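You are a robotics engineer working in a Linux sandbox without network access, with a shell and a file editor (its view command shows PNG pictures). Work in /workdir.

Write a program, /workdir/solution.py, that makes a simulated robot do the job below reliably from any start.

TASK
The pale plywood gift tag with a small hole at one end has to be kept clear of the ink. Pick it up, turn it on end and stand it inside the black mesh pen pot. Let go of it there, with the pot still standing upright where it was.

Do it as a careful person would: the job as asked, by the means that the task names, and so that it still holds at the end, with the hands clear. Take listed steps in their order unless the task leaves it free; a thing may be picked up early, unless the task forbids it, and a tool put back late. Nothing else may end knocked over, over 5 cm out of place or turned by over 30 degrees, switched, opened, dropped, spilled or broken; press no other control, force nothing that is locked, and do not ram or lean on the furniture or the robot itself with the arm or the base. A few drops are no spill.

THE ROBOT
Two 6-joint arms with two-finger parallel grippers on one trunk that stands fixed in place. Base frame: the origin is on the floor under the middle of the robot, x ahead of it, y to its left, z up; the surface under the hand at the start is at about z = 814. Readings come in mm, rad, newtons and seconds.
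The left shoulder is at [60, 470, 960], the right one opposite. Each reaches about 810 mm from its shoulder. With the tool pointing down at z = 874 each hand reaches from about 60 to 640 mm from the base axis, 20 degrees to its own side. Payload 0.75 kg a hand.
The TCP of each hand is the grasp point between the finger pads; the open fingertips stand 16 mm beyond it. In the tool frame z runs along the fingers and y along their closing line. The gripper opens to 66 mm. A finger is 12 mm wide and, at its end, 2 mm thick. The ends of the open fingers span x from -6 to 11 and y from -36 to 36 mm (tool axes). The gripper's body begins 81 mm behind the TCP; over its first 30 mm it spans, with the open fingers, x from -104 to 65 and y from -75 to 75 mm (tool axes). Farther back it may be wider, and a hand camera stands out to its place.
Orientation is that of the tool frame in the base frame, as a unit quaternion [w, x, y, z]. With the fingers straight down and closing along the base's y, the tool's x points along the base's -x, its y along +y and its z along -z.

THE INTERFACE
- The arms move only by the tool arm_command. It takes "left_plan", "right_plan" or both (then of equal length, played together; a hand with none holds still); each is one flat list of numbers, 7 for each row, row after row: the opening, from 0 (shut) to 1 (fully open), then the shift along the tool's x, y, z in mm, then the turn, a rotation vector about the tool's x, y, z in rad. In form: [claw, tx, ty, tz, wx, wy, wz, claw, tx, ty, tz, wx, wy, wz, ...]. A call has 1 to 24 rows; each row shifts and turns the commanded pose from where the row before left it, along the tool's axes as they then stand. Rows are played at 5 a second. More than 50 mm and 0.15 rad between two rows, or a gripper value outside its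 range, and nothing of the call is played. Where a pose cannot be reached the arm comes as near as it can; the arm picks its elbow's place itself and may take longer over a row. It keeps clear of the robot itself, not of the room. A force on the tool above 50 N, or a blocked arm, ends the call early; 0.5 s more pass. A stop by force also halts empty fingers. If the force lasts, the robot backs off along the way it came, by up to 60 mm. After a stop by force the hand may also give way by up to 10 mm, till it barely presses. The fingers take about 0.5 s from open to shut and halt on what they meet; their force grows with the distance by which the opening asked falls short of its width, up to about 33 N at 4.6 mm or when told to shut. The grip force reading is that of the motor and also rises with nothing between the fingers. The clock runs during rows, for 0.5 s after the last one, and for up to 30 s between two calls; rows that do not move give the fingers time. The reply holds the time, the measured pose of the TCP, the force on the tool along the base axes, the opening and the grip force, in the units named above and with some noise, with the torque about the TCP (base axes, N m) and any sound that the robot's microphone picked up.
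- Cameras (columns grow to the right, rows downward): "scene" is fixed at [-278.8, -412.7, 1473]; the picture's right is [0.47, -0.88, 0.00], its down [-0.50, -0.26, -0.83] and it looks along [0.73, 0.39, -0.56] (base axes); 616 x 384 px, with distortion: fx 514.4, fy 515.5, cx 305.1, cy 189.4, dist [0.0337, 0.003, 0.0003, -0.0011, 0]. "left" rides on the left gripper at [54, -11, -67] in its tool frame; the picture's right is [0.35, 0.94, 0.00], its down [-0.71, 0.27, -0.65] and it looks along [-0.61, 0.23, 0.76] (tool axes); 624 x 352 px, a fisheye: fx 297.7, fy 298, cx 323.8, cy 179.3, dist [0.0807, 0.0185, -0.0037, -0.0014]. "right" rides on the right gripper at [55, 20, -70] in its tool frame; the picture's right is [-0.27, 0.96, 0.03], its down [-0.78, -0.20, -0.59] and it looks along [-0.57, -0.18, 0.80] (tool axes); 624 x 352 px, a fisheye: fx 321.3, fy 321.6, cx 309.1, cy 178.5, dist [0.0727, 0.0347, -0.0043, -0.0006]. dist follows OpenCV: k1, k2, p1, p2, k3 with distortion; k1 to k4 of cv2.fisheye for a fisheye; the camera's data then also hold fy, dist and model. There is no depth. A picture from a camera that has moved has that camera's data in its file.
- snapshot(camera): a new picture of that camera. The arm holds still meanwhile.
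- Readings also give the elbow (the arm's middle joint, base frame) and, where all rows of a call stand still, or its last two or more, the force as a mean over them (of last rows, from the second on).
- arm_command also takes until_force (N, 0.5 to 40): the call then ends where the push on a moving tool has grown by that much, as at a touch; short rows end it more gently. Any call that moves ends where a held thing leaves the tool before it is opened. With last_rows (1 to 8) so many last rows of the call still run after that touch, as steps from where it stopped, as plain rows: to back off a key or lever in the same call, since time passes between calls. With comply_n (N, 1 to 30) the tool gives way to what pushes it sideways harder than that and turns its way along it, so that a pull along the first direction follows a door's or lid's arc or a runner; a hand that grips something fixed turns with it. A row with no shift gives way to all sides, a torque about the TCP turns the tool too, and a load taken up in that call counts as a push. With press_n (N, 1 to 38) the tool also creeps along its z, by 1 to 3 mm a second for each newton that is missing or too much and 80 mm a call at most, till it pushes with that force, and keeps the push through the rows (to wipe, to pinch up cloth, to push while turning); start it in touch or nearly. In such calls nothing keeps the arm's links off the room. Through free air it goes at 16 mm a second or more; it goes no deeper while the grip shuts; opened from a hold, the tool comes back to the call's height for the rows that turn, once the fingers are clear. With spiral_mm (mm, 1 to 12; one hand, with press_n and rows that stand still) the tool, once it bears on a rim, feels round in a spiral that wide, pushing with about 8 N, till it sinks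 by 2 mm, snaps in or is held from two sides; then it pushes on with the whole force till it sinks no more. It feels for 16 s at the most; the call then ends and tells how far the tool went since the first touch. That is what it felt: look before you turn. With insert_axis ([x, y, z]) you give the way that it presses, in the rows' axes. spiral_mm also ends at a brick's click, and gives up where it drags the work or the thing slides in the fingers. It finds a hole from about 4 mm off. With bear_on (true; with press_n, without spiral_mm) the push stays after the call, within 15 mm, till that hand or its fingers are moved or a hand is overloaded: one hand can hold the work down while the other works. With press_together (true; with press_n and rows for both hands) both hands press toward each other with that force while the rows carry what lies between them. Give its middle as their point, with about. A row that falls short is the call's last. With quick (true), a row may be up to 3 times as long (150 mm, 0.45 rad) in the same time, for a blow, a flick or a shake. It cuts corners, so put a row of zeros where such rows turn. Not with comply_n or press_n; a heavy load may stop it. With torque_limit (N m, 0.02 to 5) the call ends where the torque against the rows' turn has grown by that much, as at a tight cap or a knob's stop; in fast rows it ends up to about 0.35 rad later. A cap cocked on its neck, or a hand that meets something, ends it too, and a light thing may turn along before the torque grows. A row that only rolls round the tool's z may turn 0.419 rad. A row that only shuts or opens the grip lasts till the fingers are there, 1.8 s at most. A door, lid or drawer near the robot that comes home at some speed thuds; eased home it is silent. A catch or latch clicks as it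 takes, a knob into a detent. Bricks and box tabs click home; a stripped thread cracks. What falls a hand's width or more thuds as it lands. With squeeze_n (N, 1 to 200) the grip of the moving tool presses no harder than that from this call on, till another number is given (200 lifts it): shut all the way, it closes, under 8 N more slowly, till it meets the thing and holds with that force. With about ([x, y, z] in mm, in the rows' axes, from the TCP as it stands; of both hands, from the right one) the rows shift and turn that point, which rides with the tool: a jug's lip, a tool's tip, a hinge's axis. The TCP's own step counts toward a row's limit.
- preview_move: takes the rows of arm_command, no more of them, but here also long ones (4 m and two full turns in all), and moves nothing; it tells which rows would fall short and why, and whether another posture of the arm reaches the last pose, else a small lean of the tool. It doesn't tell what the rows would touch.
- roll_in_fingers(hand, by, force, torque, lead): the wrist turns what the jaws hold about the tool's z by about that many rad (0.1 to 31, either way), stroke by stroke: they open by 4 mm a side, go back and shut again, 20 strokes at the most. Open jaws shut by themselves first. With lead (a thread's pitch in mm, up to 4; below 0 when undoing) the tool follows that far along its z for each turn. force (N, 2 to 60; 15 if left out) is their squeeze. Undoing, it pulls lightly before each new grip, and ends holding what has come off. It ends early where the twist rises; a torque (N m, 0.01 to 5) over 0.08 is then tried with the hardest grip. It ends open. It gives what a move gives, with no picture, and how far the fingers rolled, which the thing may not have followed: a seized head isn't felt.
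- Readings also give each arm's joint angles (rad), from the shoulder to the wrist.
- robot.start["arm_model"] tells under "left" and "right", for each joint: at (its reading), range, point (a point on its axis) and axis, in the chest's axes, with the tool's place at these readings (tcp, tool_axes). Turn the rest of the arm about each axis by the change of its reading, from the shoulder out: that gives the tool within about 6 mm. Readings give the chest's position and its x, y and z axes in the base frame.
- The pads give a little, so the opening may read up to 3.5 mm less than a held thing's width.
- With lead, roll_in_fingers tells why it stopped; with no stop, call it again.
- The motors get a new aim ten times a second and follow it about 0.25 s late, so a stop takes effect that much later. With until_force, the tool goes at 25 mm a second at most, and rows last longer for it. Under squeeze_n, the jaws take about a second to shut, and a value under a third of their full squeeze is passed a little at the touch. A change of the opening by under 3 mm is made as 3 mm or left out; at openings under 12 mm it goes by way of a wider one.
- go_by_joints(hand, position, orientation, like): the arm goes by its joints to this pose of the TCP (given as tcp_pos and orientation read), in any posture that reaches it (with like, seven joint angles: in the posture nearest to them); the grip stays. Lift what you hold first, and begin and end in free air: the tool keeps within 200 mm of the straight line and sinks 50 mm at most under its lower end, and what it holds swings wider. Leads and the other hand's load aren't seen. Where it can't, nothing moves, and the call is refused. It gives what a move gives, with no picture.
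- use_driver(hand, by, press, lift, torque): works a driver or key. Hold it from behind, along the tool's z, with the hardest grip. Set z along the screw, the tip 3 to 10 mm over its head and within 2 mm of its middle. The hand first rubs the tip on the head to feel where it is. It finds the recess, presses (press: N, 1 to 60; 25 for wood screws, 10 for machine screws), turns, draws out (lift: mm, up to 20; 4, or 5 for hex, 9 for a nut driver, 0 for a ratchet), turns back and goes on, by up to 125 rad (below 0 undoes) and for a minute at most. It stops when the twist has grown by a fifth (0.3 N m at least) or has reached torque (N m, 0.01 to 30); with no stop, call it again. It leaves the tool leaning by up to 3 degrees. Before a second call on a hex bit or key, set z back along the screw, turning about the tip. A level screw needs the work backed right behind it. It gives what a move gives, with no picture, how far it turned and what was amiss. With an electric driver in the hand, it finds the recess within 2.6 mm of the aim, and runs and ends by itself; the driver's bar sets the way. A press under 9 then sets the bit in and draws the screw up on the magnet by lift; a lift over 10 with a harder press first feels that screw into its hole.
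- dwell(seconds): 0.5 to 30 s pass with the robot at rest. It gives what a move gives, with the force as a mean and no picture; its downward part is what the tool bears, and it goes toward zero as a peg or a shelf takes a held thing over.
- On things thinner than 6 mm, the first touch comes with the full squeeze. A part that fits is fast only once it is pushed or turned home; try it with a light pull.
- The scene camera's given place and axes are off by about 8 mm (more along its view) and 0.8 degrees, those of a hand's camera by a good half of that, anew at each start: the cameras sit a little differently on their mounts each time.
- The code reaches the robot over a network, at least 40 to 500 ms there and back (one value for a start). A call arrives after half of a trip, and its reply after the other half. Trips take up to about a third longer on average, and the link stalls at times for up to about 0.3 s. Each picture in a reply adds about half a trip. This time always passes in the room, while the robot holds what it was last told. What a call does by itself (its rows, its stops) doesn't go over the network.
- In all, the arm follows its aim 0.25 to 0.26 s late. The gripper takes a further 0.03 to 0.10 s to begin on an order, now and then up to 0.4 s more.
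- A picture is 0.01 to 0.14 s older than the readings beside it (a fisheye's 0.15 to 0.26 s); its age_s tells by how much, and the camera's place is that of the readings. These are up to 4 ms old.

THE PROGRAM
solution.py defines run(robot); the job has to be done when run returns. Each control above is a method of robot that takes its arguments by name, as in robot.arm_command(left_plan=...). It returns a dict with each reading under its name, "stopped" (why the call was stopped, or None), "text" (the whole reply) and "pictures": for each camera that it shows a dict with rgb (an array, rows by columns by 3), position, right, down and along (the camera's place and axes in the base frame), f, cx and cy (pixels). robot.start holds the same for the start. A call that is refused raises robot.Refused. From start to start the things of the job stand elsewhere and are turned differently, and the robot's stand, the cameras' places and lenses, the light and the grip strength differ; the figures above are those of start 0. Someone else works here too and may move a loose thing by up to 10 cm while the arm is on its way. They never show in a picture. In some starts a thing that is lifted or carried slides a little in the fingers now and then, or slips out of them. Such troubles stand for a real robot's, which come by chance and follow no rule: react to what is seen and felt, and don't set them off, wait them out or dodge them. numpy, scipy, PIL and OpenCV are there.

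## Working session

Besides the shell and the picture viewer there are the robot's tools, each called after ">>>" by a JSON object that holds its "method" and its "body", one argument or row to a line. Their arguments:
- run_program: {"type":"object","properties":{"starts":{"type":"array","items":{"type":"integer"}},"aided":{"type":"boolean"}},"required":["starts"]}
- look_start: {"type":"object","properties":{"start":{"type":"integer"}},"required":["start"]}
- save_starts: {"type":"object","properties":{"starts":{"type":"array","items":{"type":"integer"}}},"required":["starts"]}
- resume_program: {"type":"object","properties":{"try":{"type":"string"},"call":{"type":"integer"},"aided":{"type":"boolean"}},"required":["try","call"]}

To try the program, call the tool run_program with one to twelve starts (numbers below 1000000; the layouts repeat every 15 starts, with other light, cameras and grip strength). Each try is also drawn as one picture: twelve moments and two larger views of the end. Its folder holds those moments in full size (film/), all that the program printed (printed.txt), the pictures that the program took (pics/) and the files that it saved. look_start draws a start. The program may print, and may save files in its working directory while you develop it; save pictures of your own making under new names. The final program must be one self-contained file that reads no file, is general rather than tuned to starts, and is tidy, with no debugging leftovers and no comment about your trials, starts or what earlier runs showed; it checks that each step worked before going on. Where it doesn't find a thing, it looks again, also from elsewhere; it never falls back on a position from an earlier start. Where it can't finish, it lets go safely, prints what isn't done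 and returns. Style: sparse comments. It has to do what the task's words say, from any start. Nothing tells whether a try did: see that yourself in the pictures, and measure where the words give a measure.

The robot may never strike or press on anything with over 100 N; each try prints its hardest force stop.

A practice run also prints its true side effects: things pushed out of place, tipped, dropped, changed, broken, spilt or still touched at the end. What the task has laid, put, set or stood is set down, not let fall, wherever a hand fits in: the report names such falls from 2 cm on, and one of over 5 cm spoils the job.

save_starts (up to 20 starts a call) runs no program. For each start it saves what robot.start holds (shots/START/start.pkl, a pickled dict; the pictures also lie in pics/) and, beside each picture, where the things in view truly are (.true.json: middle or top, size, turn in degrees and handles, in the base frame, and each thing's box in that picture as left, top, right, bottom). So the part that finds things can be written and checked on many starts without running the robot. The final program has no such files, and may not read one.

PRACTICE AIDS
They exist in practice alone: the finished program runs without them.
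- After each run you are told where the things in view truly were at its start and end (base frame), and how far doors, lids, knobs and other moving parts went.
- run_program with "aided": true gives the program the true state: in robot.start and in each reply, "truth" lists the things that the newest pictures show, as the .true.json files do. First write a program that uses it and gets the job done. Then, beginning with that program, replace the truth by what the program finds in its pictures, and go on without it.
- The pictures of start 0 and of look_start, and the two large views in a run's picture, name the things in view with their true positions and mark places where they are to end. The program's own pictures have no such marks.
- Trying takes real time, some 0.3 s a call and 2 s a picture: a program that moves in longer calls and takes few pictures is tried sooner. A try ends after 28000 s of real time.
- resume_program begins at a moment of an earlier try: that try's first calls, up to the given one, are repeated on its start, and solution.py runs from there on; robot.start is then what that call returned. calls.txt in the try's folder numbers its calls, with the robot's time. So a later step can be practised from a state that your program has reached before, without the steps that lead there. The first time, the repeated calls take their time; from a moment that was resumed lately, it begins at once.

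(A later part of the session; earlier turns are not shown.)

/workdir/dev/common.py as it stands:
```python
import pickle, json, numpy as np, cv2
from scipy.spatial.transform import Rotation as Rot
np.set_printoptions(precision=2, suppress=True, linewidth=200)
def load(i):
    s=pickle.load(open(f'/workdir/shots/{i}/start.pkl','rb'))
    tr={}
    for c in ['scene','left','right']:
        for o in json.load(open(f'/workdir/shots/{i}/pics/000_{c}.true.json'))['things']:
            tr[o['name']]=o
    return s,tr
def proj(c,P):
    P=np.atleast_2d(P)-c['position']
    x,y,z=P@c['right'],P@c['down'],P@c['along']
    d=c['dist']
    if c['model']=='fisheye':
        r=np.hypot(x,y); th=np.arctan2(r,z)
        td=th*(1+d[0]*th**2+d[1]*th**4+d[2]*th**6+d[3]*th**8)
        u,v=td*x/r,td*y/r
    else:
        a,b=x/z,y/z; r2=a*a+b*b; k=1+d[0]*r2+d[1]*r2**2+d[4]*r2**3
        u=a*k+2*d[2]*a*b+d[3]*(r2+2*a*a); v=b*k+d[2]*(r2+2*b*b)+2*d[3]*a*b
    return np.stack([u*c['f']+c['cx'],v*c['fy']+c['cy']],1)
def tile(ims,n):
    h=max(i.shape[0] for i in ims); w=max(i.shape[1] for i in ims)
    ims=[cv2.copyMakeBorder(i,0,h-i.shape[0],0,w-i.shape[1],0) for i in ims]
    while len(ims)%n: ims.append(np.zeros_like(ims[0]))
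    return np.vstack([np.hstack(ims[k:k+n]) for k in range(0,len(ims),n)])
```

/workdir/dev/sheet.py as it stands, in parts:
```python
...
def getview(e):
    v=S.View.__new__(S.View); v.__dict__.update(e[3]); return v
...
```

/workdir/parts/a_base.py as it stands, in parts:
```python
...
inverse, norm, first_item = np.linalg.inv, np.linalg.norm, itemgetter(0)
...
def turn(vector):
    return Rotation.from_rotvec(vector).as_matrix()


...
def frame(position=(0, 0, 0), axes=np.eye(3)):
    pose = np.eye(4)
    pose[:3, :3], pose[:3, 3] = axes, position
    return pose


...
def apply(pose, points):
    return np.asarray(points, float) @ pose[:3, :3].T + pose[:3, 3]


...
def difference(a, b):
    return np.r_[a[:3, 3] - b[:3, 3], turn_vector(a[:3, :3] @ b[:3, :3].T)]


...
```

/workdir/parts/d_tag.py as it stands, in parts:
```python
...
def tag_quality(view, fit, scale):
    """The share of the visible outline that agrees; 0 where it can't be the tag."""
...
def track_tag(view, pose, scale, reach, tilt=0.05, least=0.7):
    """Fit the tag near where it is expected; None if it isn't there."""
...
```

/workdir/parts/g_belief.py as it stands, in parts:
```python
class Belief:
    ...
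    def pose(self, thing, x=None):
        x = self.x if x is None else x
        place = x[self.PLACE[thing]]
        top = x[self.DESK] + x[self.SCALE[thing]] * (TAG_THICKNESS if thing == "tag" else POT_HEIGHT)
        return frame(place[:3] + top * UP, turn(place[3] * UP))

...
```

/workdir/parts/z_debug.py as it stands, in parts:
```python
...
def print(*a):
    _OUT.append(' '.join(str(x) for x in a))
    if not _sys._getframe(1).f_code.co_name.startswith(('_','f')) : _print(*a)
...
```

```bash
cd /workdir && cat parts/i_rig.py parts/h_plan.py
```

```text
class Setback(Exception):
    """A step didn't work; the job can be taken up again."""


class Rig:
    """Moves the arms and takes pictures, in the frame of the belief."""

    def __init__(self, robot):
        self.robot = robot
        self.arms = {name: Arm(name, robot.start) for name in ("left", "right")}
        self.belief = Belief(self.arms, View(robot.start["pictures"]["scene"]).pose)
        self.planner = Planner(self.belief)
        for name, arm in self.arms.items():
            self.check_mount(arm, robot.start["pictures"][name])

    def check_mount(self, arm, picture):
        view = View(picture)
        view.pose = inverse(arm.pose) @ view.pose
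        mount, quality = calibrate_mount(view)
        if quality > arm.mount_quality or arm.mount is None:
            arm.mount, arm.mount_quality = (mount if quality > 0.4 else view.pose), quality

    def view(self, name, picture=None, calibrate=False):
        picture = picture or self.robot.snapshot(camera=name)["pictures"][name]
        view, arm = View(picture, name=name), self.arms.get(name)
        if arm:
            if calibrate and arm.mount_quality < 0.97:
                self.check_mount(arm, picture)
            view.pose = arm.mount
            view.hidden = finger_mask(view, arm.gap)
        view.pose = self.belief.camera(name)
        return view

    def absorb(self, reply):
        short = any("out of reach" in key for key in reply)
        for arm in self.arms.values():
            arm.read(reply)
            if short or reply["stopped"]:
                arm.command, arm.anchored = arm.pose, False
        if short or reply["stopped"]:
            raise Setback(reply["stopped"] or "a pose is out of reach")

    def play(self, arm, poses, openings=None):
        """Send commanded poses as rows, and give the arm a moment to come to rest."""
        openings = list([arm.opening] * len(poses) if openings is None else openings)
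        rows = []
        for pose, opening in zip(poses + poses[-1:] * 2, openings + openings[-1:] * 2):
            start, way = arm.command, difference(pose, arm.command)
            for share in np.linspace(0, 1, int(max(norm(way[:3]) / 48, norm(way[3:]) / 0.145)) + 2)[1:]:
                ahead = nudged(start, share * way)
                step = inverse(arm.command) @ ahead
                rows.append([opening, *step[:3, 3], *turn_vector(step[:3, :3])])
                arm.command, arm.opening = ahead, opening
        for first in range(0, len(rows), 24):
            self.absorb(self.robot.arm_command(**{arm.name + "_plan": np.ravel(rows[first:first + 24]).tolist()}))

    def move(self, arm, goal, pace=12.0, touching=False, start=None):
        """A straight move at pace mm a row. One that is meant to touch something may be stopped short."""
        start = self.belief.tool(arm) if start is None else start
        before, offsets = arm.q, self.belief.offsets(arm)
        way = difference(goal, start)
        count = int(max(norm(way[:3]) / pace, norm(way[3:]) / 0.06)) + 1
        q, lead, poses = arm.solve(start, before + offsets)[0] - offsets, arm.held(), []
        for k in range(1, count + 1):
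            ahead, miss = arm.solve(nudged(start, way * k / count), q + offsets)
            if miss > 3 or np.abs(ahead - offsets - q).max() > 0.6:
                raise Setback("a pose is out of reach")
            step = (ahead - offsets - q) * count
            lead = arm.leads(step, lead)
            if k == 1:
                poses.append(arm.chain(q + lead)[0])
            q = ahead - offsets
            poses.append(arm.chain(q + lead)[0])
        if touching:
            with suppress(Setback):
                self.play(arm, poses)
        else:
            self.play(arm, poses)
            arm.learn(before, step)

    def settle(self, arm, goal, within=2.5, pace=12.0):
        for _ in range(4):
            self.move(arm, goal, pace)
            miss = difference(goal, self.belief.tool(arm))
            if norm(miss[:2]) < within and abs(miss[2]) < 1.5 * within and norm(miss[3:]) < 0.007 * within:
                break

    def lift(self, arm, height, pace=8.0):
        """Straight up, as far as the arm's reach allows."""
        tool = self.belief.tool(arm)
        for rise in np.arange(height, 5, -10):
            if norm(apply(tool, [0, 0, -WRIST]) + rise * UP - arm.shoulder) < 601:
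                return self.move(arm, shifted(tool, rise * UP), pace)

    def anchor(self, arm):
        """Rows are relative. A move by the joints to where the arm is makes the commanded pose a known one."""
        aim = arm.q + arm.lead - arm.way * arm.band / 2
        pose = arm.chain(aim)[0]
        x, y, z, w = Rotation.from_matrix(pose[:3, :3]).as_quat().tolist()
        try:
            reply = self.robot.go_by_joints(
                hand=arm.name, position=pose[:3, 3].tolist(), orientation=[w, x, y, z], like=np.insert(aim, 2, 0).tolist())
        except self.robot.Refused:
            return
        arm.command, arm.anchored = pose, True
        self.absorb(reply)

    def grip(self, arm, gap):
        rows = max(1, int(abs(arm.gap - gap) / 8))
        openings = np.clip(np.linspace(arm.gap, gap, rows + 1)[1:] / FULL_GAP, 0, 1)
        self.play(arm, [arm.command] * rows, openings)

    def travel(self, arm, goal):
        """Go to a posture by the joints."""
        if np.abs(goal - self.belief.joints(arm)).max() < 0.05:
            return
        if not arm.anchored:
            self.anchor(arm)
        stops = self.planner.route(arm, goal)
        if stops is None:
            raise Setback("there is no clear way for the arm")
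        before, offsets = arm.q, self.belief.offsets(arm)
        q, aims = before, [before + arm.held()]
        for stop in stops:
            step, q = stop - offsets - q, stop - offsets
            last, aim = aims[-1], q + arm.leads(step, arm.lead)
            moves = [arm.chain(at)[1] @ (aim - last) for at in np.linspace(last, aim, 5)]
            count = int(max(max(norm(m[:3]) / 35, norm(m[3:]) / 0.12) for m in moves) + np.abs(step).max() * 2) + 1
            aims += list(np.linspace(last, aim, count + 1)[1:])
        easing = [aim + (aims[-2] - aim) * share for share in (0.5, 0.2, 0)]
        self.play(arm, [arm.chain(at)[0] for at in aims[1:-1] + easing])
        if np.abs(goal - self.belief.joints(arm)).max() > 0.2:
            raise Setback("the arm didn't take the posture")
        arm.learn(before, step)

    def rest(self, arm):
        if self.planner.route(arm, REST) is None:
            self.travel(self.planner.other(arm), REST)
        self.travel(arm, REST)


def box_points(box):
    return grid(*(np.linspace(low, high, max(2, int((high - low) / 25) + 2)) for low, high in np.transpose(box)))


def box_distance(points, box):
    outside = np.maximum(box[0] - points, points - box[1])
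    return norm(np.maximum(outside, 0), axis=-1) + np.minimum(outside.max(-1), 0)


# Rail, camera, bracket and wrist of a hand, tool frame; the robot's own deck, base frame.
BODY = np.array([
    [[-35, -77, -108], [45, 77, -66]],
    [[30, -35, -100], [68, 35, -55]],
    [[-112, -32, -145], [-30, 32, -86]],
    [[-36, -36, -235], [36, 36, -108]],
], float)
DECK = np.array([[-200, -610, 785], [174, 610, 838]], float)
BODY_POINTS = np.concatenate([box_points(box) for box in BODY])
FINGER_POINTS = np.array([
    [x, side * (35 + 0.45 * back), 16 - back]
    for back in range(0, 90, 12) for x in (-1 - 0.36 * back, 4, 9 + 0.2 * back) for side in (-1, 1)
])
HAND_POINTS = np.concatenate([BODY_POINTS, FINGER_POINTS])
SHUT_POINTS = np.concatenate([BODY_POINTS, FINGER_POINTS - np.sign(FINGER_POINTS) * [0, FULL_GAP / 2, 0]])
JOINT_LEVERS = np.array([550, 500, 400, 150, 220, 100])
STROKE_COST = 6.0
HEADROOMS = (22.0, 4.0)  # kept free under a hand's body for low things on the desk; the second only where nothing else reaches
EASY_REACH = 410.0  # distance ahead of the robot at which both arms work well
DRAW_BACK = 45.0  # how far the first hand backs away from the tag it has passed on

Plan = namedtuple("Plan", "cost giver taker grasp grasp_joints upright giver_joints pinch")
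Stroke = namedtuple("Stroke", "arm start shift joints")


def hands_apart(a, b):
    """Least distance between one hand's body and the other hand."""
    return min(box_distance(apply(inverse(p) @ q, HAND_POINTS), box).min() for p, q in ((a, b), (b, a)) for box in BODY)


def front_points(arm):
    """The fingers and what they hold, tool frame."""
    fingers = FINGER_POINTS - np.sign(FINGER_POINTS) * [0, (FULL_GAP - arm.gap) / 2, 0]
    return fingers if arm.load is None else np.r_[fingers, apply(arm.load, TAG_POINTS[::3])]


def hovering(tool, height):
    """Over a grasp, and a little toward the camera's side so that the tag stays in view."""
    return shifted(tool, height * (UP + 0.2 * unit(tool[:3, 0] * LEVEL)))


def shortfall(value, wanted):
    return max(0.0, 1 - value / wanted) ** 2


def awkwardness(q):
    return 4 * shortfall(q[2] - 0.5, 0.35) + 3 * shortfall(abs(q[4]) - 0.2, 0.5) + 0.3 * max(0, abs(q[3]) - 1.2)


class Planner:
    """Chooses hands and postures. The upright tag's frame sits in its middle, with z up and y across its faces."""

    def __init__(self, belief):
        self.belief = belief
        self.free_spot = None  # where the tag was first seen: clear desk
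        self.headroom = HEADROOMS[0]

    def other(self, arm):
        return self.belief.arms["right" if arm.name == "left" else "left"]

    def pot_distance(self, points):
        if "pot" not in self.belief.known:
            return np.inf
        local = points - self.belief.pose("pot")[:3, 3]
        outside = np.stack([norm(local[:, :2], axis=1) - POT_RADIUS * self.belief.scale("pot"), local[:, 2]], 1)
        return (norm(np.maximum(outside, 0), axis=1) + np.minimum(outside.max(1), 0)).min()

    def fence_distance(self, points):
        """Beside the working area tall things may stand, so the hands keep high there."""
        outside = np.stack([330 - points[:, 0], 400 - np.abs(points[:, 1]), points[:, 2] - self.belief.desk - 210])
        return outside.max(0).min()

    def room(self, tool, hand=HAND_POINTS, leeway=0):
        """Least distance of a hand from the pot, the deck and the low things on the desk."""
        points = apply(tool, hand)
        over_desk = points[:len(BODY_POINTS), 2].min() - self.belief.desk - self.headroom
        return min(over_desk, self.pot_distance(points), box_distance(points, DECK).min() - 5, self.fence_distance(points) + leeway)

    def clearance(self, arm):
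        """A function that gives a posture's least distance from everything, the other arm included."""
        other = self.other(arm)
        their_tool, their_forearm = other.forearm(self.belief.joints(other))
        their_front, their_hand = apply(their_tool, front_points(other)), apply(their_tool, HAND_POINTS)

        def distance(q):
            tool, forearm = arm.forearm(q)
            front = apply(tool, front_points(arm))
            limbs = [self.pot_distance(forearm), cdist(forearm, their_hand).min(), cdist(apply(tool, HAND_POINTS), their_forearm).min()]
            return min(
                self.room(tool, np.r_[BODY_POINTS, front_points(arm)], 25), hands_apart(tool, their_tool), min(limbs) - FOREARM_RADIUS,
                cdist(front, their_front).min(), front[:, 2].min() - self.belief.desk - 25)

        return distance

    def route(self, arm, goal):
        """Joint waypoints to a posture, the shortest that pass everything; None if there are none."""
        start, clearance = self.belief.joints(arm), self.clearance(arm)
        first, last = clearance(start), clearance(goal)
        rise, swing = -np.eye(6)[[1, 0]]
        routes = [[goal]] + [[start + k * rise, goal + k * rise, goal] for k in (0.12, 0.25, 0.4)]
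        for waist, elbow, wrist, up, out in grid(*[[0, 0.5, 1]] * 3, [0, 0.15, 0.3], [0, 0.4]):
            routes.append([start + (goal - start) * [waist, elbow, elbow, wrist, wrist, wrist] + up * rise + out * swing, goal])
        for out, up in grid([0, 0.35, 0.7], [0, 0.25]):
            routes.append([start + out * swing, np.r_[REST[:3], (start + goal)[3:] / 2], goal + up * rise, goal])
        routes.sort(key=lambda stops: norm(np.diff([start] + stops, axis=0) * JOINT_LEVERS, axis=1).sum())
        if arm.load is not None:  # a carried tag keeps low and near the straight line, over clear desk and away from the ink
            (a, b), shares = (arm.chain(q)[0][:3, 3] for q in (start, goal)), np.linspace(0, 1, 6)[1:]
            routes[:0] = [
                [arm.reaching(a + (b - a) * k + arch * np.sin(np.pi * k) * UP, start + (goal - start) * k**power) for k in shares]
                for arch, power in product((0, 25, 50, 80), (1, 1.5))
            ]

        def passes(q, margin):
            near = [room - 3 + norm((q - end) * JOINT_LEVERS) / 8 for room, end in ((first, start), (last, goal))]
            return clearance(q) >= min(margin, *near)

        for margin, stops in product((35 if arm.load is None else 25, 15) if last > 5 else (), routes):
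            legs = [np.linspace(a, b, int(norm((b - a) * JOINT_LEVERS) / 25) + 2) for a, b in zip([start] + stops, stops)]
            if all(passes(q, margin) for k in (2, 0, 1, 3) for q in np.concatenate(legs)[k::4]):
                return stops
        return None

    def lookout(self, arm, target, distances, slopes, bearings):
        """A posture whose camera sees the target between the fingertips, well inside the picture; earlier choices are preferred."""
        eye, clearance = arm.mount[:3, 3], self.clearance(arm)
        aims = TIP + np.outer(span(24, 1), [1, 0, 0])
        _, down, ahead = apply(inverse(arm.mount), aims).T
        sight = axes_from([1, 0, 0], aims[np.abs(down / ahead + 0.2).argmin()] - eye)
        best, least = None, np.inf
        for i, j, k in np.ndindex(len(distances), len(slopes), len(bearings)):
            along = np.cos(slopes[j]) * heading(bearings[k]) - np.sin(slopes[j]) * UP
            axes = axes_from(-UP, along) @ sight.T
            tool = frame(target - distances[i] * along - axes @ eye, axes)
            for q in arm.postures(tool) if i + j + k < least else []:
                room = clearance(q)
                cost = i + j + k + awkwardness(q) + abs(q[3]) + 8 * shortfall(room, 60)
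                if room > 25 and cost < least:
                    best, least = arm.solve(tool, q)[0], cost
        return best

    def grasps(self, tag):
        """Ways to take the lying tag by its long edges: (cost, arm, tool in the tag's frame, joints)."""
        thickness = TAG_THICKNESS * self.belief.scale("tag")
        found = []
        for way, lean, along in grid([1, -1], np.radians(span(36, 6)), [0, -18, 14]):
            axes = axes_from([way, 0, 0], -UP) @ turn([0, -lean, 0])
            grasp = frame([along, 0, 5 * abs(np.sin(lean)) - thickness] - axes @ TIP, axes)
            room = self.room(tag @ grasp)
            for arm in self.belief.arms.values() if room > 5 else []:
                if not arm.postures(hovering(tag @ grasp, 70)):
                    continue
                for q in arm.postures(tag @ grasp):
                    cost = awkwardness(q) + abs(q[3]) / 2 + 8 * lean**2 + 24 * shortfall(room, 28) + abs(along) / 10
                    found.append((cost, arm, grasp, q))
        return sorted(found, key=first_item)

    def pinch(self, lean):
        """The second hand's tool in the upright tag's frame."""
        axes = axes_from([-1, 0, 0], -UP) @ turn([0, -lean, 0])
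        scale = self.belief.scale("tag")
        tip = [min(18 * scale, 24 * np.tan(lean)), 0, TAG_LENGTH / 2 * scale - max(16, 23 - 10 * lean)]
        return frame(tip - axes @ TIP, axes)

    def over_pot(self, arm, pinch):
        """The best heading for lowering the tag into the pot: (cost, its pose over the rim, joints)."""
        rim, half = self.belief.pose("pot")[:3, 3], TAG_LENGTH / 2 * self.belief.scale("tag")
        best = (np.inf, None, None)
        for twist in span(0.75, 0.25):
            above = frame(rim + (half + 30) * UP, turn((bearing(rim - arm.shoulder) + twist) * UP))
            inside = shifted(above, -(POT_HEIGHT * self.belief.scale("pot") + 30) * UP) @ pinch
            room = box_distance(apply(inside, BODY_POINTS), DECK).min()
            for high, low in zip(arm.postures(above @ pinch)[:1], arm.postures(inside)[:1]):
                cost = max(awkwardness(high), awkwardness(low)) + twist**2 + 8 * shortfall(room, 35)
                if room > 8 and cost < best[0]:
                    best = (cost, above, high)
        return best

    def meetings(self, taker):
        """Places where the second hand could take the upright tag: (cost, the tag's pose, pinch)."""
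        side = np.sign(taker.shoulder[1])
        pinches = [(lean, self.pinch(lean)) for lean in np.radians(range(0, 51, 5))]
        pinch_cost, pinch = min(((self.over_pot(taker, pinch)[0] + 14 * lean**2, pinch) for lean, pinch in pinches), key=first_item)
        found = []
        for height, ahead, aside, twist in grid([120, 150, 185, 230], [0, -40, 40, 85], [0, -60, 60, 130], [0, 0.3, 0.6, 0.9]):
            place = self.free_spot * [0, 1, 1] + [EASY_REACH + ahead, aside * side, height]
            facing = turn((bearing(place - taker.shoulder) + side * twist) * UP)
            from_pot = norm((place - self.belief.pose("pot")[:3, 3])[:2])
            base = pinch_cost + (height - 120) / 50 + (ahead / 45) ** 2 + abs(aside) / 120 + twist**2
            base += 6 * shortfall(from_pot, 160)
            best, least = None, np.inf
            for tilt in np.radians([0, 12, -12, 24, -24, 36, 48]) if self.pot_distance(place[None] - 45 * UP) > 45 else []:
                held, cost = frame(place, facing @ turn([0, -tilt, 0])), base + 3 * tilt**2
                if cost >= least:
                    break
                for high, low in zip(taker.postures(shifted(held @ pinch, 80 * UP))[:1], taker.postures(held @ pinch)):
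                    room = self.room(held @ pinch)
                    cost += max(awkwardness(high), awkwardness(low)) + 8 * shortfall(room, 40)
                    if room > 15 and cost < least:
                        best, least = held, cost
            if best is not None:
                found.append((least, best, pinch))
        return sorted(found, key=first_item)

    def plan(self, tag, meetings):
        middle = [0, 0, -TAG_THICKNESS / 2 * self.belief.scale("tag")]
        best, least = None, np.inf
        grasps = [option for option in self.grasps(tag) if meetings[option[1]]]
        for grasp_cost, giver, grasp, grasp_joints in grasps[:24]:
            for (meeting_cost, held, pinch), end in product(meetings[giver], (-1, 1)):
                cost = grasp_cost + meeting_cost + max(0, end * apply(grasp, TIP)[0] - 6) / 3
                if cost >= least:
                    continue
                face = np.sign(held[:3, 1] @ (giver.shoulder - held[:3, 3]))
                upright = frame(middle, axes_from([0, face * end, 0], [end, 0, 0]))
                tool = held @ inverse(upright) @ grasp
                for q in giver.postures(tool):
                    total = cost + awkwardness(q) + 0.15 * np.abs(q - grasp_joints)[3:].sum()
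                    if total >= least:
                        continue
                    drawn_back = held @ inverse(upright) @ shifted(grasp, DRAW_BACK * UP)
                    room, apart = min(self.room(tool), self.room(drawn_back, leeway=25)), hands_apart(tool, held @ pinch)
                    total += 8 * shortfall(room, 40) + 8 * shortfall(apart, 40)
                    if min(room, apart) > 12 and total < least:
                        best, least = Plan(total, giver, self.other(giver), grasp, grasp_joints, upright, q, pinch), total
        return best

    def stroke(self, tip, shift):
        """How shut fingertips can be set down at this point and moved along the desk."""
        best, least = None, np.inf
        for lean, toward, roll in grid(np.radians([0, 12, 24, 34, 42]), *[np.radians(range(0, 360, 30))] * 2):
            axes = turn(lean * np.cross(UP, heading(toward))) @ axes_from(heading(roll), -UP)
            start, overhang = frame(tip - axes @ TIP, axes), -axes[:, 2] @ unit(shift)
            for arm in self.belief.arms.values() if 4 * lean**2 < least else []:
                stops = [arm.postures(shifted(start, move))[:1] for move in (70 * UP, 0, shift, shift + 40 * UP)]
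                if all(stops) and np.ptp(stops, axis=0).max() < 1.2:
                    room = min(self.room(shifted(start, k * shift), SHUT_POINTS) for k in np.linspace(0, 1, 4))
                    cost = 4 * lean**2 + 8 * max(overhang, 0) ** 2 + 16 * shortfall(room, 35) + max(awkwardness(q) for q, in stops)
                    if room > 8 and cost < least:
                        best, least = Stroke(arm, start, shift, stops[0][0]), cost
        return best

    def choose(self, crowded):
        """A plan for the tag as it lies, and a stroke if it had better be pushed elsewhere first."""
        meetings = {arm: self.meetings(self.other(arm)) for arm in self.belief.arms.values()}
        for headroom in HEADROOMS:
            self.headroom = headroom
            plan, stroke = self.weigh(meetings, crowded)
            if plan or stroke:
                break
        return plan, stroke

    def weigh(self, meetings, crowded):
        tag, scale = self.belief.pose("tag"), self.belief.scale("tag")
        plan, back = self.plan(tag, meetings), (self.free_spot - tag[:3, 3]) * LEVEL
        cost = plan.cost + 20 * (crowded[1::2].any() and norm(back) > 40) if plan else np.inf
        if cost < STROKE_COST + 3:
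            return plan, None
        outline, options = apply(tag, TAG_POINTS * scale), []
        for side, slant, length in product(range(4), (0, -0.35, 0.35), (35, 60, 85)):
            way = -heading(bearing(tag[:3, 0]) + side * np.pi / 2 + slant)
            astray = norm(length * way - back)
            passing = min(self.pot_distance(outline + k * way) for k in np.linspace(5, length, 8))
            if astray < max(45, norm(back)) and passing > min(self.pot_distance(outline) - 1, 10):
                later = self.plan(shifted(tag, length * way), meetings)
                total = STROKE_COST + (later.cost if later else 100) + astray / 25 + 2 * abs(slant)
                behind = (TAG_WIDTH if side % 2 else TAG_LENGTH) / 2 * scale / np.cos(slant) + 14
                options.append((total + 25 * crowded[side], np.r_[tag[:2, 3], self.belief.desk] - behind * way, (length + 12) * way))
                options.append((total + 30, tag[:3, 3] + 18 * way, length * way))  # drawn by its face, which may skid
        strokes = (self.stroke(tip, shift) for total, tip, shift in sorted(options, key=first_item) if total < cost)
        return plan, next(filter(None, strokes), None)
```

```bash
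cd /workdir && cat parts/a_base.py parts/b_view.py parts/d_tag.py; cat parts/z_debug.py; cat dev/t7.py dev/t8.py dev/t10.py
```

```text
"""Stand the plywood gift tag on end in the mesh pen pot.

One hand lifts the tag by its long edges and turns it upright. The other takes it by
its faces from above, lowers it to the pot's floor and lets go.
"""
from collections import namedtuple
from contextlib import suppress
from copy import copy
from itertools import product
from operator import itemgetter

import cv2
import numpy as np
from scipy.ndimage import map_coordinates
from scipy.optimize import least_squares
from scipy.spatial.distance import cdist
from scipy.spatial.transform import Rotation

inverse, norm, first_item = np.linalg.inv, np.linalg.norm, itemgetter(0)

UP, LEVEL = np.array([0.0, 0.0, 1.0]), np.array([1.0, 1.0, 0.0])
FULL_GAP = 66.0
TIP = np.array([4.1, 0.0, 16.0])  # middle of the fingertips, tool frame
DESK = np.array([[170.0, -480.0], [800.0, 520.0]])  # corners of the area that is searched


def turn(vector):
    return Rotation.from_rotvec(vector).as_matrix()


def turn_vector(matrix):
    return Rotation.from_matrix(matrix).as_rotvec()


def unit(v):
    v = np.asarray(v, float)
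    return v / np.maximum(np.linalg.norm(v, axis=-1, keepdims=True), 1e-12)


def frame(position=(0, 0, 0), axes=np.eye(3)):
    pose = np.eye(4)
    pose[:3, :3], pose[:3, 3] = axes, position
    return pose


def axes_from(x, z):
    z = unit(z)
    y = unit(np.cross(z, x))
    return np.stack([np.cross(y, z), y, z], 1)


def apply(pose, points):
    return np.asarray(points, float) @ pose[:3, :3].T + pose[:3, 3]


def nudged(pose, step):
    return frame(pose[:3, 3] + step[:3], turn(step[3:6]) @ pose[:3, :3])


def shifted(pose, shift):
    return frame(pose[:3, 3] + shift, pose[:3, :3])


def difference(a, b):
    return np.r_[a[:3, 3] - b[:3, 3], turn_vector(a[:3, :3] @ b[:3, :3].T)]


def heading(angle):
    return np.array([np.cos(angle), np.sin(angle), 0.0])


def bearing(v):
    return np.arctan2(v[1], v[0])


class View:
    """A picture with its lens and its camera's pose."""

    def __init__(self, picture, pose=None, name="scene"):
        self.name = name
        self.rgb = np.asarray(picture["rgb"])
        self.hidden = np.zeros(self.rgb.shape[:2], np.uint8)
        self.glare = cv2.erode(np.uint8(smooth(self.rgb, 1.0).min(2) > 244), np.ones((5, 5), np.uint8))
        self.focal = np.array([picture["f"], picture.get("fy", picture["f"])])
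        self.centre = np.array([picture["cx"], picture["cy"]])
        self.dist = np.r_[picture.get("dist", []), np.zeros(5)]
        self.fisheye = picture.get("model") == "fisheye"
        if pose is None:
            pose = frame(picture["position"], axes_from(picture["right"], picture["along"]))
        self.pose = pose

    def project(self, points):
        local = (np.asarray(points, float) - self.pose[:3, 3]) @ self.pose[:3, :3]
        flat, depth, k = local[..., :2], local[..., 2:], self.dist
        if self.fisheye:
            r = np.maximum(norm(flat, axis=-1, keepdims=True), 1e-9)
            t = np.minimum(np.arctan2(r, depth), 1.6)
            flat = flat / r * t * (1 + k[0] * t**2 + k[1] * t**4 + k[2] * t**6 + k[3] * t**8)
        else:
            flat = flat / np.maximum(depth, 1.0)
            r2 = np.minimum((flat**2).sum(-1, keepdims=True), 2.0)
            skew = k[[3, 2]]
            flat = flat * (1 + k[0] * r2 + k[1] * r2**2 + k[4] * r2**3 + 2 * (flat @ skew)[..., None]) + r2 * skew
        return flat * self.focal + self.centre

    def shows(self, pixels):
        size = np.array(self.rgb.shape[1::-1])
        return ((pixels > 3) & (pixels < size - 4)).all(-1) & (lookup(self.hidden, pixels) == 0)

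    def edge_normals(self, points, tangents):
        """Pixels of outline points, and the picture's normals to the outline there."""
        pixels = self.project(points)
        along = unit(self.project(points + 0.1 * tangents) - pixels)
        return pixels, along[..., ::-1] * [1, -1]


def smooth(image, sigma=0.7):
    return cv2.GaussianBlur(image.astype(np.float32), (0, 0), sigma)


def sample(image, pixels):
    if image.ndim == 3:
        return np.stack([sample(layer, pixels) for layer in np.moveaxis(image, 2, 0)], -1)
    return map_coordinates(image, [pixels[..., 1], pixels[..., 0]], order=1, mode="nearest")


def contrast(image, outside, inside):
    """In a grey picture the rise in brightness; in a coloured one any change."""
    return outside - inside if image.ndim == 2 else norm(outside - inside, axis=-1)


def lookup(image, pixels):
    columns = np.clip(np.rint(pixels[..., 0]), 0, image.shape[1] - 1).astype(np.intp)
    rows = np.clip(np.rint(pixels[..., 1]), 0, image.shape[0] - 1).astype(np.intp)
    return image[rows, columns]


def grid(*spans):
    return np.stack(np.meshgrid(*spans, indexing="ij"), -1).reshape(-1, len(spans))


def span(half, step):
    return np.linspace(-half, half, 2 * int(round(half / step)) + 1)


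def find_steps(image, pixels, normals, reach):
    """Place and size of the strongest contrast along each normal."""
    offsets = span(reach + 1, 0.25)
    line = pixels[:, None] + offsets[:, None] * normals[:, None]
    along = (normals[:, ::-1] * [1, -1])[:, None]
    profile = np.mean([sample(image, line + k * along) for k in (-1.5, 0, 1.5)], 0)
    rise, offsets = contrast(image, profile[:, 8:], profile[:, :-8]), offsets[4:-4]
    near = np.abs(offsets - offsets[rise.argmax(1)][:, None]) <= 1.5
    weight = (np.maximum(rise - 0.6 * rise.max(1)[:, None], 0) + 1e-9) * near
    return pixels + (weight @ offsets / weight.sum(1))[:, None] * normals, rise.max(1)


Fit = namedtuple("Fit", "pose covariance agrees visible")


def fit_outline(view, image, pose, points, tangents, slack, least_rise, pixels=None, tolerance=0.8):
    """Move a pose till its outline lies on the picture's edges."""
    step = np.zeros(6)
    for reach in (5, 3, 2.5):
        now = nudged(pose, step)
        expected, normals = view.edge_normals(apply(now, points), tangents @ now[:3, :3].T)
        found, rise = find_steps(image, expected if pixels is None else pixels, normals, reach)
        pixels = None
        visible = view.shows(found) & (lookup(view.glare, found) == 0)
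        used = visible & (rise > least_rise)

        def misfit(x):
            gaps = ((view.project(apply(nudged(pose, x), points)) - found) * normals).sum(1)
            return np.r_[gaps * used / 0.4, x / slack]

        solved = least_squares(misfit, step, x_scale="jac", loss="cauchy" if reach < 5 else "soft_l1", max_nfev=30)
        step = solved.x
    agrees = used & (np.abs(solved.fun[:-6]) * 0.4 < tolerance)
    covariance = inverse(solved.jac.T @ solved.jac + np.diag(0.1 / np.square(slack)))
    return Fit(nudged(pose, step), covariance, agrees, visible)


def slide_outline(view, image, pose, points, tangents, reach, turns=(0,)):
    """Shift, zoom and turn an outline in the picture to where it meets the most edges."""
    pixels, normals = view.edge_normals(apply(pose, points), tangents @ pose[:3, :3].T)
    seen = view.shows(pixels)
    middle = pixels[seen].mean(0) if seen.any() else pixels.mean(0)
    shifts = grid(*[span(reach, 2)] * 2)[:, None]
    best, best_score = pixels, -np.inf
    for zoom, angle in grid(1 + span(min(reach, 32) / 400, 0.04), turns):
        spin = turn(angle * UP)[:2, :2]
        placed = middle + zoom * (pixels - middle) @ spin.T
        tried, out = placed[::2] + shifts, 2 * normals[::2] @ spin.T
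        rise = np.clip(contrast(image, lookup(image, tried + out), lookup(image, tried - out)), -10, 20)
        score = np.where(view.shows(tried), rise, 3).mean(1)
        if score.max() > best_score:
            best, best_score = placed + shifts[score.argmax()], score.max()
    return best


# The tag at scale 1: x runs toward the hole, z stands out of the face that is seen.
TAG_LENGTH, TAG_WIDTH, TAG_THICKNESS = 90.0, 60.0, 4.0
TAG_CORNERS = np.array([[-45, -30, 0], [33, -30, 0], [45, -16, 0], [45, 16, 0], [33, 30, 0], [-45, 30, 0.0]])
TAG_HOLE = np.array([38.0, 0.0, 0.0])
TAG_FACE = grid(np.linspace(-38, 28, 12), span(24, 6), [0])
CROSS = np.array([[1, 0, 0], [-1, 0, 0], [0, 1, 0], [0, -1, 0]])


def tag_outline():
    points, tangents, sides = [], [], []
    for side, (a, b) in enumerate(zip(TAG_CORNERS, np.roll(TAG_CORNERS, -1, 0))):
        along, count = unit(b - a), int(norm(b - a) / 3)
        points += list(np.linspace(a + 2.5 * along, b - 2.5 * along, count))
        tangents += [-along] * count
        sides += [side] * count
    return np.array(points), np.array(tangents), np.array(sides)


TAG_POINTS, TAG_TANGENTS, TAG_SIDES = tag_outline()


def tint(view):
    """A coloured picture in which shadows count for little."""
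    light = 50 * np.log(smooth(view.rgb) + 15)
    return light - 0.75 * light.mean(2, keepdims=True)


def tag_images(view):
    """Two grey pictures in which the tag is darker than the desk, by brightness and by paleness; a third for any background."""
    rgb = smooth(view.rgb)
    return -rgb[..., 2], smooth(-200 * (rgb[..., 2] + 10) / (rgb[..., :2].max(2) + 30), 0.5), 3 * tint(view)


def tag_quality(view, fit, scale):
    """The share of the visible outline that agrees; 0 where it can't be the tag."""
    counts = np.bincount(TAG_SIDES, fit.agrees, 6)
    if min(counts[:2].sum(), counts[3:5].sum()) < 5 or max(counts[5], counts[1:4].sum()) < 7:
        return 0.0
    grey = smooth(view.rgb.mean(2), 0.5)

    def shades(points):
        pixels = view.project(apply(fit.pose, points * scale))
        return sample(grey, pixels)[view.shows(pixels)]

    face = shades(TAG_FACE)
    if len(face) < 20 or np.median(face) < 45 or np.median(np.abs(np.diff(face))) > 0.05 * np.median(face):
        return 0.0
    hole, around = shades(TAG_HOLE + 0.7 * CROSS), shades(TAG_HOLE + 4.8 * CROSS)
    if len(around) == len(hole) == 4 and hole.min() > 0.92 * min(around.min(), np.median(face)):
        return 0.0
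    return fit.agrees.sum() / max(fit.visible.sum(), 40)


def looks_like_tag(view, fit, scale):
    """A stricter test for a new find: a plain face, the cut corners, and the hole in sight."""
    face, hole = (view.project(apply(fit.pose, points * scale)) for points in (TAG_FACE, TAG_HOLE + 4.8 * CROSS))
    tints = sample(tint(view), face[view.shows(face)])
    plain = np.percentile(norm(tints - np.median(tints, 0), axis=1), 90) < 4
    return plain and view.shows(hole).all() and fit.agrees.mean() > 0.65 and fit.agrees[np.isin(TAG_SIDES, (1, 3))].mean() > 0.4


def track_tag(view, pose, scale, reach, tilt=0.05, least=0.7):
    """Fit the tag near where it is expected; None if it isn't there."""
    best, best_quality = None, least
    for image in tag_images(view):
        points = TAG_POINTS * scale
        pixels = slide_outline(view, image, pose, points, TAG_TANGENTS, reach, span(0.1, 0.05))
        fit = fit_outline(view, image, pose, points, TAG_TANGENTS, [60, 60, 60, tilt, tilt, 0.3], 4, pixels)
        quality = tag_quality(view, fit, scale)
        if quality > best_quality:
            best, best_quality = fit, quality
        if quality > 0.9:
            break
    return best


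def track_held_tag(view, pose, scale, reach=12):
    """Fit a held tag, which may have slid in its plane, against any background; None if it isn't there."""
    flip = np.eye(4)
    if apply(inverse(pose), view.pose[:3, 3])[2] < 0:
        flip = frame(-TAG_THICKNESS * scale * UP, np.diag([1, -1, -1]))
    view = copy(view)
    view.pose = inverse(pose @ flip) @ view.pose
    image, points = tint(view), TAG_POINTS * scale
    face = view.project(TAG_FACE * scale)
    if view.shows(face).mean() < 0.3:
        return None
    unlike = norm(image - np.median(sample(image, face[view.shows(face)]), 0), axis=2)
    shifts = grid(span(reach, 1.5), span(reach, 1.5), [0])
    best, best_score = None, -np.inf
    for angle in span(reach / 50, 0.04):
        spin = turn(angle * UP)
        pixels, normals = view.edge_normals(points @ spin.T + shifts[:, None], TAG_TANGENTS @ spin.T)
        inside, outside = pixels - 3 * normals, pixels + 3 * normals
        edges = np.minimum(norm(lookup(image, outside) - lookup(image, inside), axis=-1), 6) - np.minimum(lookup(unlike, inside), 12) / 3
        score = np.where(view.shows(pixels), edges, 1).mean(1) - 0.01 * norm(shifts, axis=1)
        if score.max() > best_score:
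            best, best_score = frame(shifts[score.argmax()], spin), score.max()
    fit = fit_outline(view, image, best, points, TAG_TANGENTS, [10, 10, 3, 0.005, 0.02, 0.1], 1.5, tolerance=1.0)
    counts = np.bincount(TAG_SIDES, fit.agrees, 6)
    if min(counts[0], counts[4], counts[[1, 2, 3, 5]].sum()) < 4 or fit.agrees.sum() < 0.5 * max(fit.visible.sum(), 40):
        return None
    return pose @ flip @ fit.pose @ flip


def clutter(view, pose, scale):
    """How sharp the edges are on the desk toward the tag's +x, +y, -x and -y; a middling figure where it isn't seen."""
    edges = norm(np.gradient(np.log(smooth(view.rgb, 1.0) + 20), axis=(0, 1)), axis=(0, 3))
    figures = []
    for side, extent in enumerate([TAG_LENGTH, TAG_WIDTH] * 2):
        strip = grid(extent / 2 + np.arange(8, 27, 2), span(30, 2), [-TAG_THICKNESS]) @ turn(side * np.pi / 2 * UP).T
        pixels = view.project(apply(pose, strip * scale))
        seen = lookup(edges, pixels)[view.shows(pixels)]
        figures.append(np.percentile(seen, 92) if len(seen) > 100 else 0.08)
    return figures


def oblongs(view, image, height, scale, zooms):
    """Plain oblongs of the tag's size on the desk, the clearest first: (score, place, yaw, zoom)."""
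    cell, middle = 2.5, DESK.mean(0)
    xs, ys = (np.arange(low, high, cell) for low, high in DESK.T)
    pixels = view.project(grid(xs, ys, [height])).reshape(len(xs), -1, 2).swapaxes(0, 1)
    flat = sample(image, pixels)
    flat[~view.shows(pixels)] = np.nan
    size = int(np.hypot(len(xs), len(ys)))
    found = []
    for yaw in np.radians(np.arange(0, 180, 6)):
        spin = turn(yaw * UP)[:2, :2]
        warp = np.c_[spin, (middle - DESK[0]) / cell - spin @ [size / 2, size / 2]]
        level = cv2.warpAffine(flat, warp, (size, size), flags=cv2.INTER_LINEAR | cv2.WARP_INVERSE_MAP, borderValue=[np.nan] * 3)
        steps = [contrast(level, np.roll(level, way, k), np.roll(level, -way, k)) for k in (0, 1) for way in (1, -1)]
        steps = np.nan_to_num(np.clip(steps, -25, 25))
        busy = cv2.blur(np.abs(steps).sum(0), (20, 12))
        near, far, tail, head = (cv2.blur(step, box) for step, box in zip(steps, [(26, 1)] * 2 + [(1, 14)] * 2))
        for zoom in zooms:
            a, b = (int(round(side * scale * zoom / 2 / cell)) for side in (TAG_LENGTH, TAG_WIDTH))
            score = 2 * np.minimum(np.roll(near, b, 0), np.roll(far, -b, 0)) + np.roll(tail, a, 1) + np.roll(head, -a, 1) - busy
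            _, best, _, place = cv2.minMaxLoc(score)
            found.append((best, middle + spin @ (np.array(place) - size / 2) * cell, yaw, zoom))
    return sorted(found, key=first_item, reverse=True)


def search_tag(view, height, scale, zooms):
    """Look for the tag lying flat anywhere on the desk."""
    bright, pale, coloured = tag_images(view)
    eye, found = view.pose[:3, 3], []
    for image in (bright + pale, coloured):
        tried = []
        for _, place, yaw, zoom in oblongs(view, image, height, scale, zooms):
            if len(tried) < 8 and sum(norm(place - other) < 25 for other in tried) < 2:
                tried.append(place)
                for way in (yaw, yaw + np.pi):
                    fit = track_tag(view, frame(eye + (np.r_[place, height] - eye) / zoom, turn(way * UP)), scale, 4, tilt=0.02)
                    if fit and looks_like_tag(view, fit, scale):
                        found.append(fit)
            if any(fit.agrees.mean() > 0.97 for fit in found):
                break
        if found:
            return max(found, key=lambda fit: fit.agrees.sum())
    return None




# ---- debug add-on ----
import pickle as _pk, traceback as _tb, sys as _sys
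np.set_printoptions(precision=1, suppress=True, linewidth=200)
_LOG=[]; _S={}; _OUT=[]; _print=print
def print(*a):
    _OUT.append(' '.join(str(x) for x in a))
    if not _sys._getframe(1).f_code.co_name.startswith(('_','f')) : _print(*a)
_D=np.array([1,1,1,57.3,57.3,57.3])
def _who():
    f=_sys._getframe(2); n=[]
    while f:
        if f.f_code.co_name in Job.__dict__: n.append(f.f_code.co_name)
        f=f.f_back
    return '/'.join(n[::-1][-2:])
def _true(k):
    for t in _S.get('truth') or []:
        if k in t['name'] and ('gift' in t['name'] or 'pen pot' in t['name']): return t
class _Spy:
    def __init__(s,r): s.r=r; s.start=r.start; s.Refused=r.Refused; _S['truth']=r.start.get('truth'); _S['n']=0
    def __getattr__(s,k):
        def f(**kw):
            try: o=getattr(s.r,k)(**kw)
            except s.r.Refused as e: print('  REFUSED',k,_who(),e); raise
            _S['n']+=1
            if k=='snapshot': _S['truth']=o.get('truth')
            else: _S['r']=o
            if o.get('stopped'): print('  STOP',_S['n'],_who(),o['stopped'])
            for l in o['text'].split('\n'):
                if 'out of reach' in l or not l.startswith(('left','right','chest','t:','taken','stop')): print('  TEXT',_S['n'],_who(),l)
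            return o
        return f
def _wrap(cls,name,after):
    old=getattr(cls,name)
    def new(self,*a,**k):
        o=old(self,*a,**k); after(self,o,*a,**k); return o
    setattr(cls,name,new)
def _view(j,v,name,*a,**k):
    _LOG.append((_who(),name,{'pictures':{name:{'rgb':v.rgb}},'truth':_S.get('truth')},dict(v.__dict__),j.belief.x.copy(),{h:(j.belief.tool(a),a.gap) for h,a in j.arms.items()},{}))
    t,p=_true('tag'),_true('pot')
    if any(w in _who() for w in ('insert','_pot','slide')) and t and p: print(f"[{len(_LOG)-1}] TRUE pot {p['centre']} {p.get('tilt')} tag {np.subtract(t['centre'],p['centre'])} tilt {t.get('tilt')} z {t.get('foot_top_z')}")
def _err(j,thing,pose):
    t=_true(thing)
    if t is None: return ''
    c=apply(pose,[0,0,-2 if thing=='tag' else -POT_HEIGHT/2*j.belief.scale('pot')]); return f"err {c-t['centre']} tilt {t.get('tilt')} yaw {t.get('yaw')}"
def _spot(j,p,thing,v,*a,**k):
    s=f'[{len(_LOG)-1}] c{_S["n"]} spot {thing} {v.name} '
    if p is None: print(s+'none'); return
    s+=f'{p[:3,3]} sc {j.belief.scale(thing):.3f} {_err(j,thing,p)}'
    if v.name!='scene' and thing=='tag':
        a=j.arms[v.name]; T=inverse(p)@j.belief.tool(a)
        if T[2,3]<120: s+=f' tips {apply(T,TIP+[0,a.gap/2,0])} {apply(T,TIP-[0,a.gap/2,0])}'
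    print(s)
_oth=track_held_tag
def track_held_tag(*a,**k):
    _S['fit']=_oth(*a,**k); _S['reach']=a[-1]; return _S['fit']
_ops=pale_share
def pale_share(v,pot,sc):
    r=_ops(v,pot,sc); _OUT.append(f'PALE {r:.2f}'); _LOG[-1][-1]['pot']=pot; return r
_oh=Job.held_tag
def _nh(j,v,arm,*a,**k):
    _S['exp']=j.belief.tool(arm)@arm.load; return _oh(j,v,arm,*a,**k)
Job.held_tag=_nh
def _held(j,f,v,arm,*a,**k):
    f=_S['fit']; exp=_S['exp']; _LOG[-1][-1]['expected']=exp; _LOG[-1][-1]['fit']=f
    p=f
    print(f'[{len(_LOG)-1}] c{_S["n"]} held {v.name} r{_S["reach"]}','none exp'+_err(j,'tag',exp) if f is None else f'd {difference(p,exp)*_D} {_err(j,"tag",p)}')
def _mv(j,o,a,goal,*x,**k):
    print(f'   move c{_S["n"]} {a.name} {_who()} miss {difference(j.belief.tool(a),goal)*_D} F {a.force} gap {a.gap} held {(a.held()*573).round()}')
def _tv(j,o,a,goal,*x,**k):
    print(f'   travel c{_S["n"]} t{_S.get("r",{}).get("t")} {a.name} {_who()} miss {(j.belief.joints(a)-goal)*57.3} gap {a.gap} held {(a.held()*573).round()}')
def _gr(j,o,a,gap,*x,**k): print(f'grip c{_S["n"]} {a.name} to {gap:.1f}: {a.gap} force {_S["r"][a.name+"_grasp_force"]}')
def _pl(P,pl,*a,**k):
    pl,st=pl
    if st: print('STROKE',st.arm.name,st.shift,round(P.room(st.start,SHUT_POINTS)),a)
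    if pl is None: print('no plan'); return
    B=P.belief; H=pl.giver.chain(pl.giver_joints)[0]; held=H@inverse(pl.grasp)@pl.upright
    print(f"PLAN {pl.cost:.0f} {pl.giver.name} lean {np.degrees(np.arcsin(-pl.grasp[2,0])):.0f} along {apply(pl.grasp,TIP)[0]:.0f} room {P.room(B.pose('tag')@pl.grasp):.0f} end {pl.upright[0,2]:.0f} tilt {np.degrees(np.arccos(min(1,held[2,2]))):.0f} at {(held[:3,3]-B.pose('tag')[:3,3]).round()} pinch {np.degrees(np.arcsin(pl.pinch[0,2])):.0f} crowd {a} offs {B.x[:12]*57.3}")
_wrap(Rig,'view',_view); _wrap(Job,'spot',_spot); _wrap(Job,'held_tag',_held); _wrap(Rig,'move',_mv); _wrap(Rig,'travel',_tv); _wrap(Rig,'grip',_gr); _wrap(Planner,'choose',_pl)
_run=run
def run(robot):
    try: _run(_Spy(robot))
    except Exception: print(_tb.format_exc()[-400:])
    finally:
        _pk.dump(_LOG,open('log.pkl','wb'))
        open('dbg.txt','w').write('\n'.join(_OUT)+'\n')
from sheet import *
for k,ii in (('27:144',(22,23,26,29,32)),('26:137',(8,))):
  L=getlog(k)
  for i in ii:
    e=L[i]; v=getview(e); x=e[4]; sc=x[32]
    pose=S.frame(x[24:27]+[0,0,x[34]+4*sc],S.turn(x[27]*S.UP))
    for im in S.tag_images(v):
        P=S.TAG_POINTS*sc
        px=S.slide_outline(v,im,pose,P,S.TAG_TANGENTS,66,S.span(.1,.05))
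        f=S.fit_outline(v,im,pose,P,S.TAG_TANGENTS,[60,60,60,.05,.05,.3],4,px)
        T=S.inverse(f.pose)@e[5]['left'][0]
        print(i,round(S.tag_quality(v,f,sc),2),np.bincount(S.TAG_SIDES,f.agrees,6),f.visible.sum(),S.difference(f.pose,pose)*[1,1,1,57,57,57],S.apply(T,S.TIP+np.outer([1,-1],[0,33,0])).ravel())
from sheet import *
import time
n=0; T=0
for d in sorted(glob.glob('/workdir/runs/02[45]*'))[int(sys.argv[1])::2]:
    L=pickle.load(open(d+'/log.pkl','rb'))
    for i,e in enumerate(L):
        if 'tag_below' not in e[0]: continue
        v=getview(e); x=e[4]; sc=x[32]; pose=S.frame(x[24:27]+[0,0,x[34]+4*sc],S.turn(x[27]*S.UP))
        a=S.track_tag(v,pose,sc,20); r=max(20,6000/S.norm(pose[:3,3]-v.pose[:3,3])); t=time.time(); b=S.track_tag(v,pose,sc,r); T+=time.time()-t; n+=1
        if (a is None)!=(b is None) or (a and S.norm(S.difference(a.pose,b.pose)[:3])>1):
            print(d[-3:],i,round(r),a and S.difference(a.pose,pose)[:3],b and S.difference(b.pose,pose)[:3], b and S.apply(S.inverse(b.pose)@e[5][e[1]][0],S.TIP+np.outer([1,-1],[0,33,0])).ravel())
print(n,T/n)
import re,glob,numpy as np
np.set_printoptions(precision=1,suppress=True)
for d in sorted(glob.glob('/workdir/runs/02[4-9]*/dbg.txt')+glob.glob('/workdir/runs/03*/dbg.txt')):
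    L=open(d).read().split('\n')
    for i,l in enumerate(L):
        if 'spot tag' in l and i>4 and all('move' in L[i-k] and 'pick' in L[i-k] for k in (1,2,3)) and 'tips' in L[i-4]:
            t=[float(x) for x in re.sub(r'[\[\]]',' ',L[i-4].split('tips')[1]).split()]
            if max(t[2],t[5])>27 or abs(t[2]-t[5])<5: continue
            m=[np.array([float(x) for x in re.search(r'miss \[(.*?)\]',L[i-k])[1].split()]) for k in (3,2,1)]
            if m[1][2]<2: continue
            print(d.split('/')[-2],'lag',np.array([np.hypot(*x[:2]) for x in m]),'press',np.array([x[2] for x in m]),'OK' if 'grip' in L[i+1] and 'none' not in l else 'FAIL')
```

```bash
cd /workdir/dev && export OMP_NUM_THREADS=1 && ls ../runs | tail -20 && cat > t11.py <<'EOF'
from sheet import *
import time
n=0
for d in sorted(glob.glob('/workdir/runs/02[4567]*'))[int(sys.argv[1])::4]:
    try: L=pickle.load(open(d+'/log.pkl','rb'))
    except Exception as e: continue
    for i,e in enumerate(L):
        if 'tag_below' not in e[0]: continue
        v=getview(e); x=e[4]; sc=x[32]; pose=S.frame(x[24:27]+[0,0,x[34]+4*sc],S.turn(x[27]*S.UP))
        r=np.clip(6000/S.norm(pose[:3,3]-v.pose[:3,3]),20,70)
        a=S.track_tag(v,pose,sc,20); b=S.track_tag(v,pose,sc,r); n+=1
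        if a is None or b is None or S.norm(S.difference(a.pose,b.pose)[:3])>1:
            f=lambda a: None if a is None else (round(S.tag_quality(v,a,sc),2),S.difference(a.pose,pose)[:3].round(1), S.apply(S.inverse(a.pose)@e[5][e[1]][0],S.TIP+np.outer([1,-1],[0,33,0]))[:,2].round(1))
            print(d.split('/')[-1],i,round(r),f(a),f(b))
print(n)
EOF
nproc; for k in 0 1 2 3; do python3 t11.py $k > /tmp/t11_$k.txt 2>&1 & done; wait; cat /tmp/t11_*.txt; python3 t10.py
```

```text
025_start129
025_start130
025_start131
025_start132
025_start133
025_start134
025_start135
026_start136
026_start137
026_start138
026_start139
026_start140
026_start141
026_start142
026_start143
026_start144
026_start145
026_start146
026_start147
027_start144
1
024_start113 6 51 None None
024_start117 6 48 None None
025_start128 6 50 None None
025_start132 8 69 None (np.float64(1.0), array([  6.7, -13.6,   0.2]), array([-0.5, -2.3]))
027_start144 23 58 (np.float64(0.8), array([ 1.6, -3.1,  0.3]), array([-3.4, -3.6])) None
027_start144 26 60 None None
027_start144 29 58 None None
63
025_start125 6 49 None None
026_start137 8 63 None None
026_start137 11 61 None (np.float64(1.0), array([ 8.5, -8.3, -0. ]), array([ 0.1, -1.7]))
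44
026_start142 6 51 None None
64
024_start116 6 49 None None
024_start124 6 46 None None
47
024_start114 lag [0.9 4.7 4.5] press [6.9 7.1 7.3] OK
024_start116 lag [2.1 8.2 2.8] press [6.8 6.9 7.6] OK
024_start116 lag [1.5 8.2 5.4] press [6.4 6.9 9. ] FAIL
024_start116 lag [1.3 7.7 9.8] press [8.3 7.5 7.8] OK
024_start117 lag [1.9 6.4 4.6] press [6.  5.  5.4] OK
024_start120 lag [1.1 1.1 1.6] press [5.8 6.4 6.3] OK
024_start121 lag [1.6 7.8 7.7] press [6.5 5.6 5.8] OK
024_start122 lag [1.2 3.7 1.7] press [6.2 6.6 5.3] OK
025_start116 lag [2.1 5.5 4.7] press [5.9 6.  6. ] OK
025_start129 lag [0.8 4.9 4.8] press [5.9 5.7 7. ] OK
025_start131 lag [1.3 6.3 6.7] press [6.3 6.5 6.3] OK
025_start132 lag [1.2 7.6 4.2] press [6.  6.  8.5] FAIL
025_start132 lag [1.3 4.  3.8] press [5.5 5.4 5.6] OK
025_start135 lag [0.7 1.3 1.5] press [6.3 6.5 6.3] OK
026_start136 lag [1.4 9.2 9. ] press [7.5 6.8 6.9] OK
026_start137 lag [0.5 6.1 2. ] press [6.7 5.9 6.1] FAIL
026_start137 lag [2.1 8.7 4. ] press [7.1 6.  9.7] FAIL
026_start137 lag [0.4 2.5 3.2] press [8.7 8.5 8.8] OK
026_start144 lag [1.4 7.  7.5] press [5.7 5.2 5.8] OK
026_start146 lag [1.6 6.  6.1] press [7.5 7.2 7.2] OK
026_start147 lag [1.9 7.5 5. ] press [6.2 5.7 6.1] OK
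027_start144 lag [2.  8.6 7.9] press [3.4 3.1 3.4] OK
027_start144 lag [ 0.4 12.1  8.7] press [5.8 6.  6.2] FAIL
027_start144 lag [ 2.2 11.2  9. ] press [6.1 5.8 5.6] FAIL
027_start144 lag [ 1.1 13.5  9.1] press [8.  7.4 7.8] FAIL
027_start144 lag [0.4 9.1 9.1] press [10.7 10.4 10.6] OK
```

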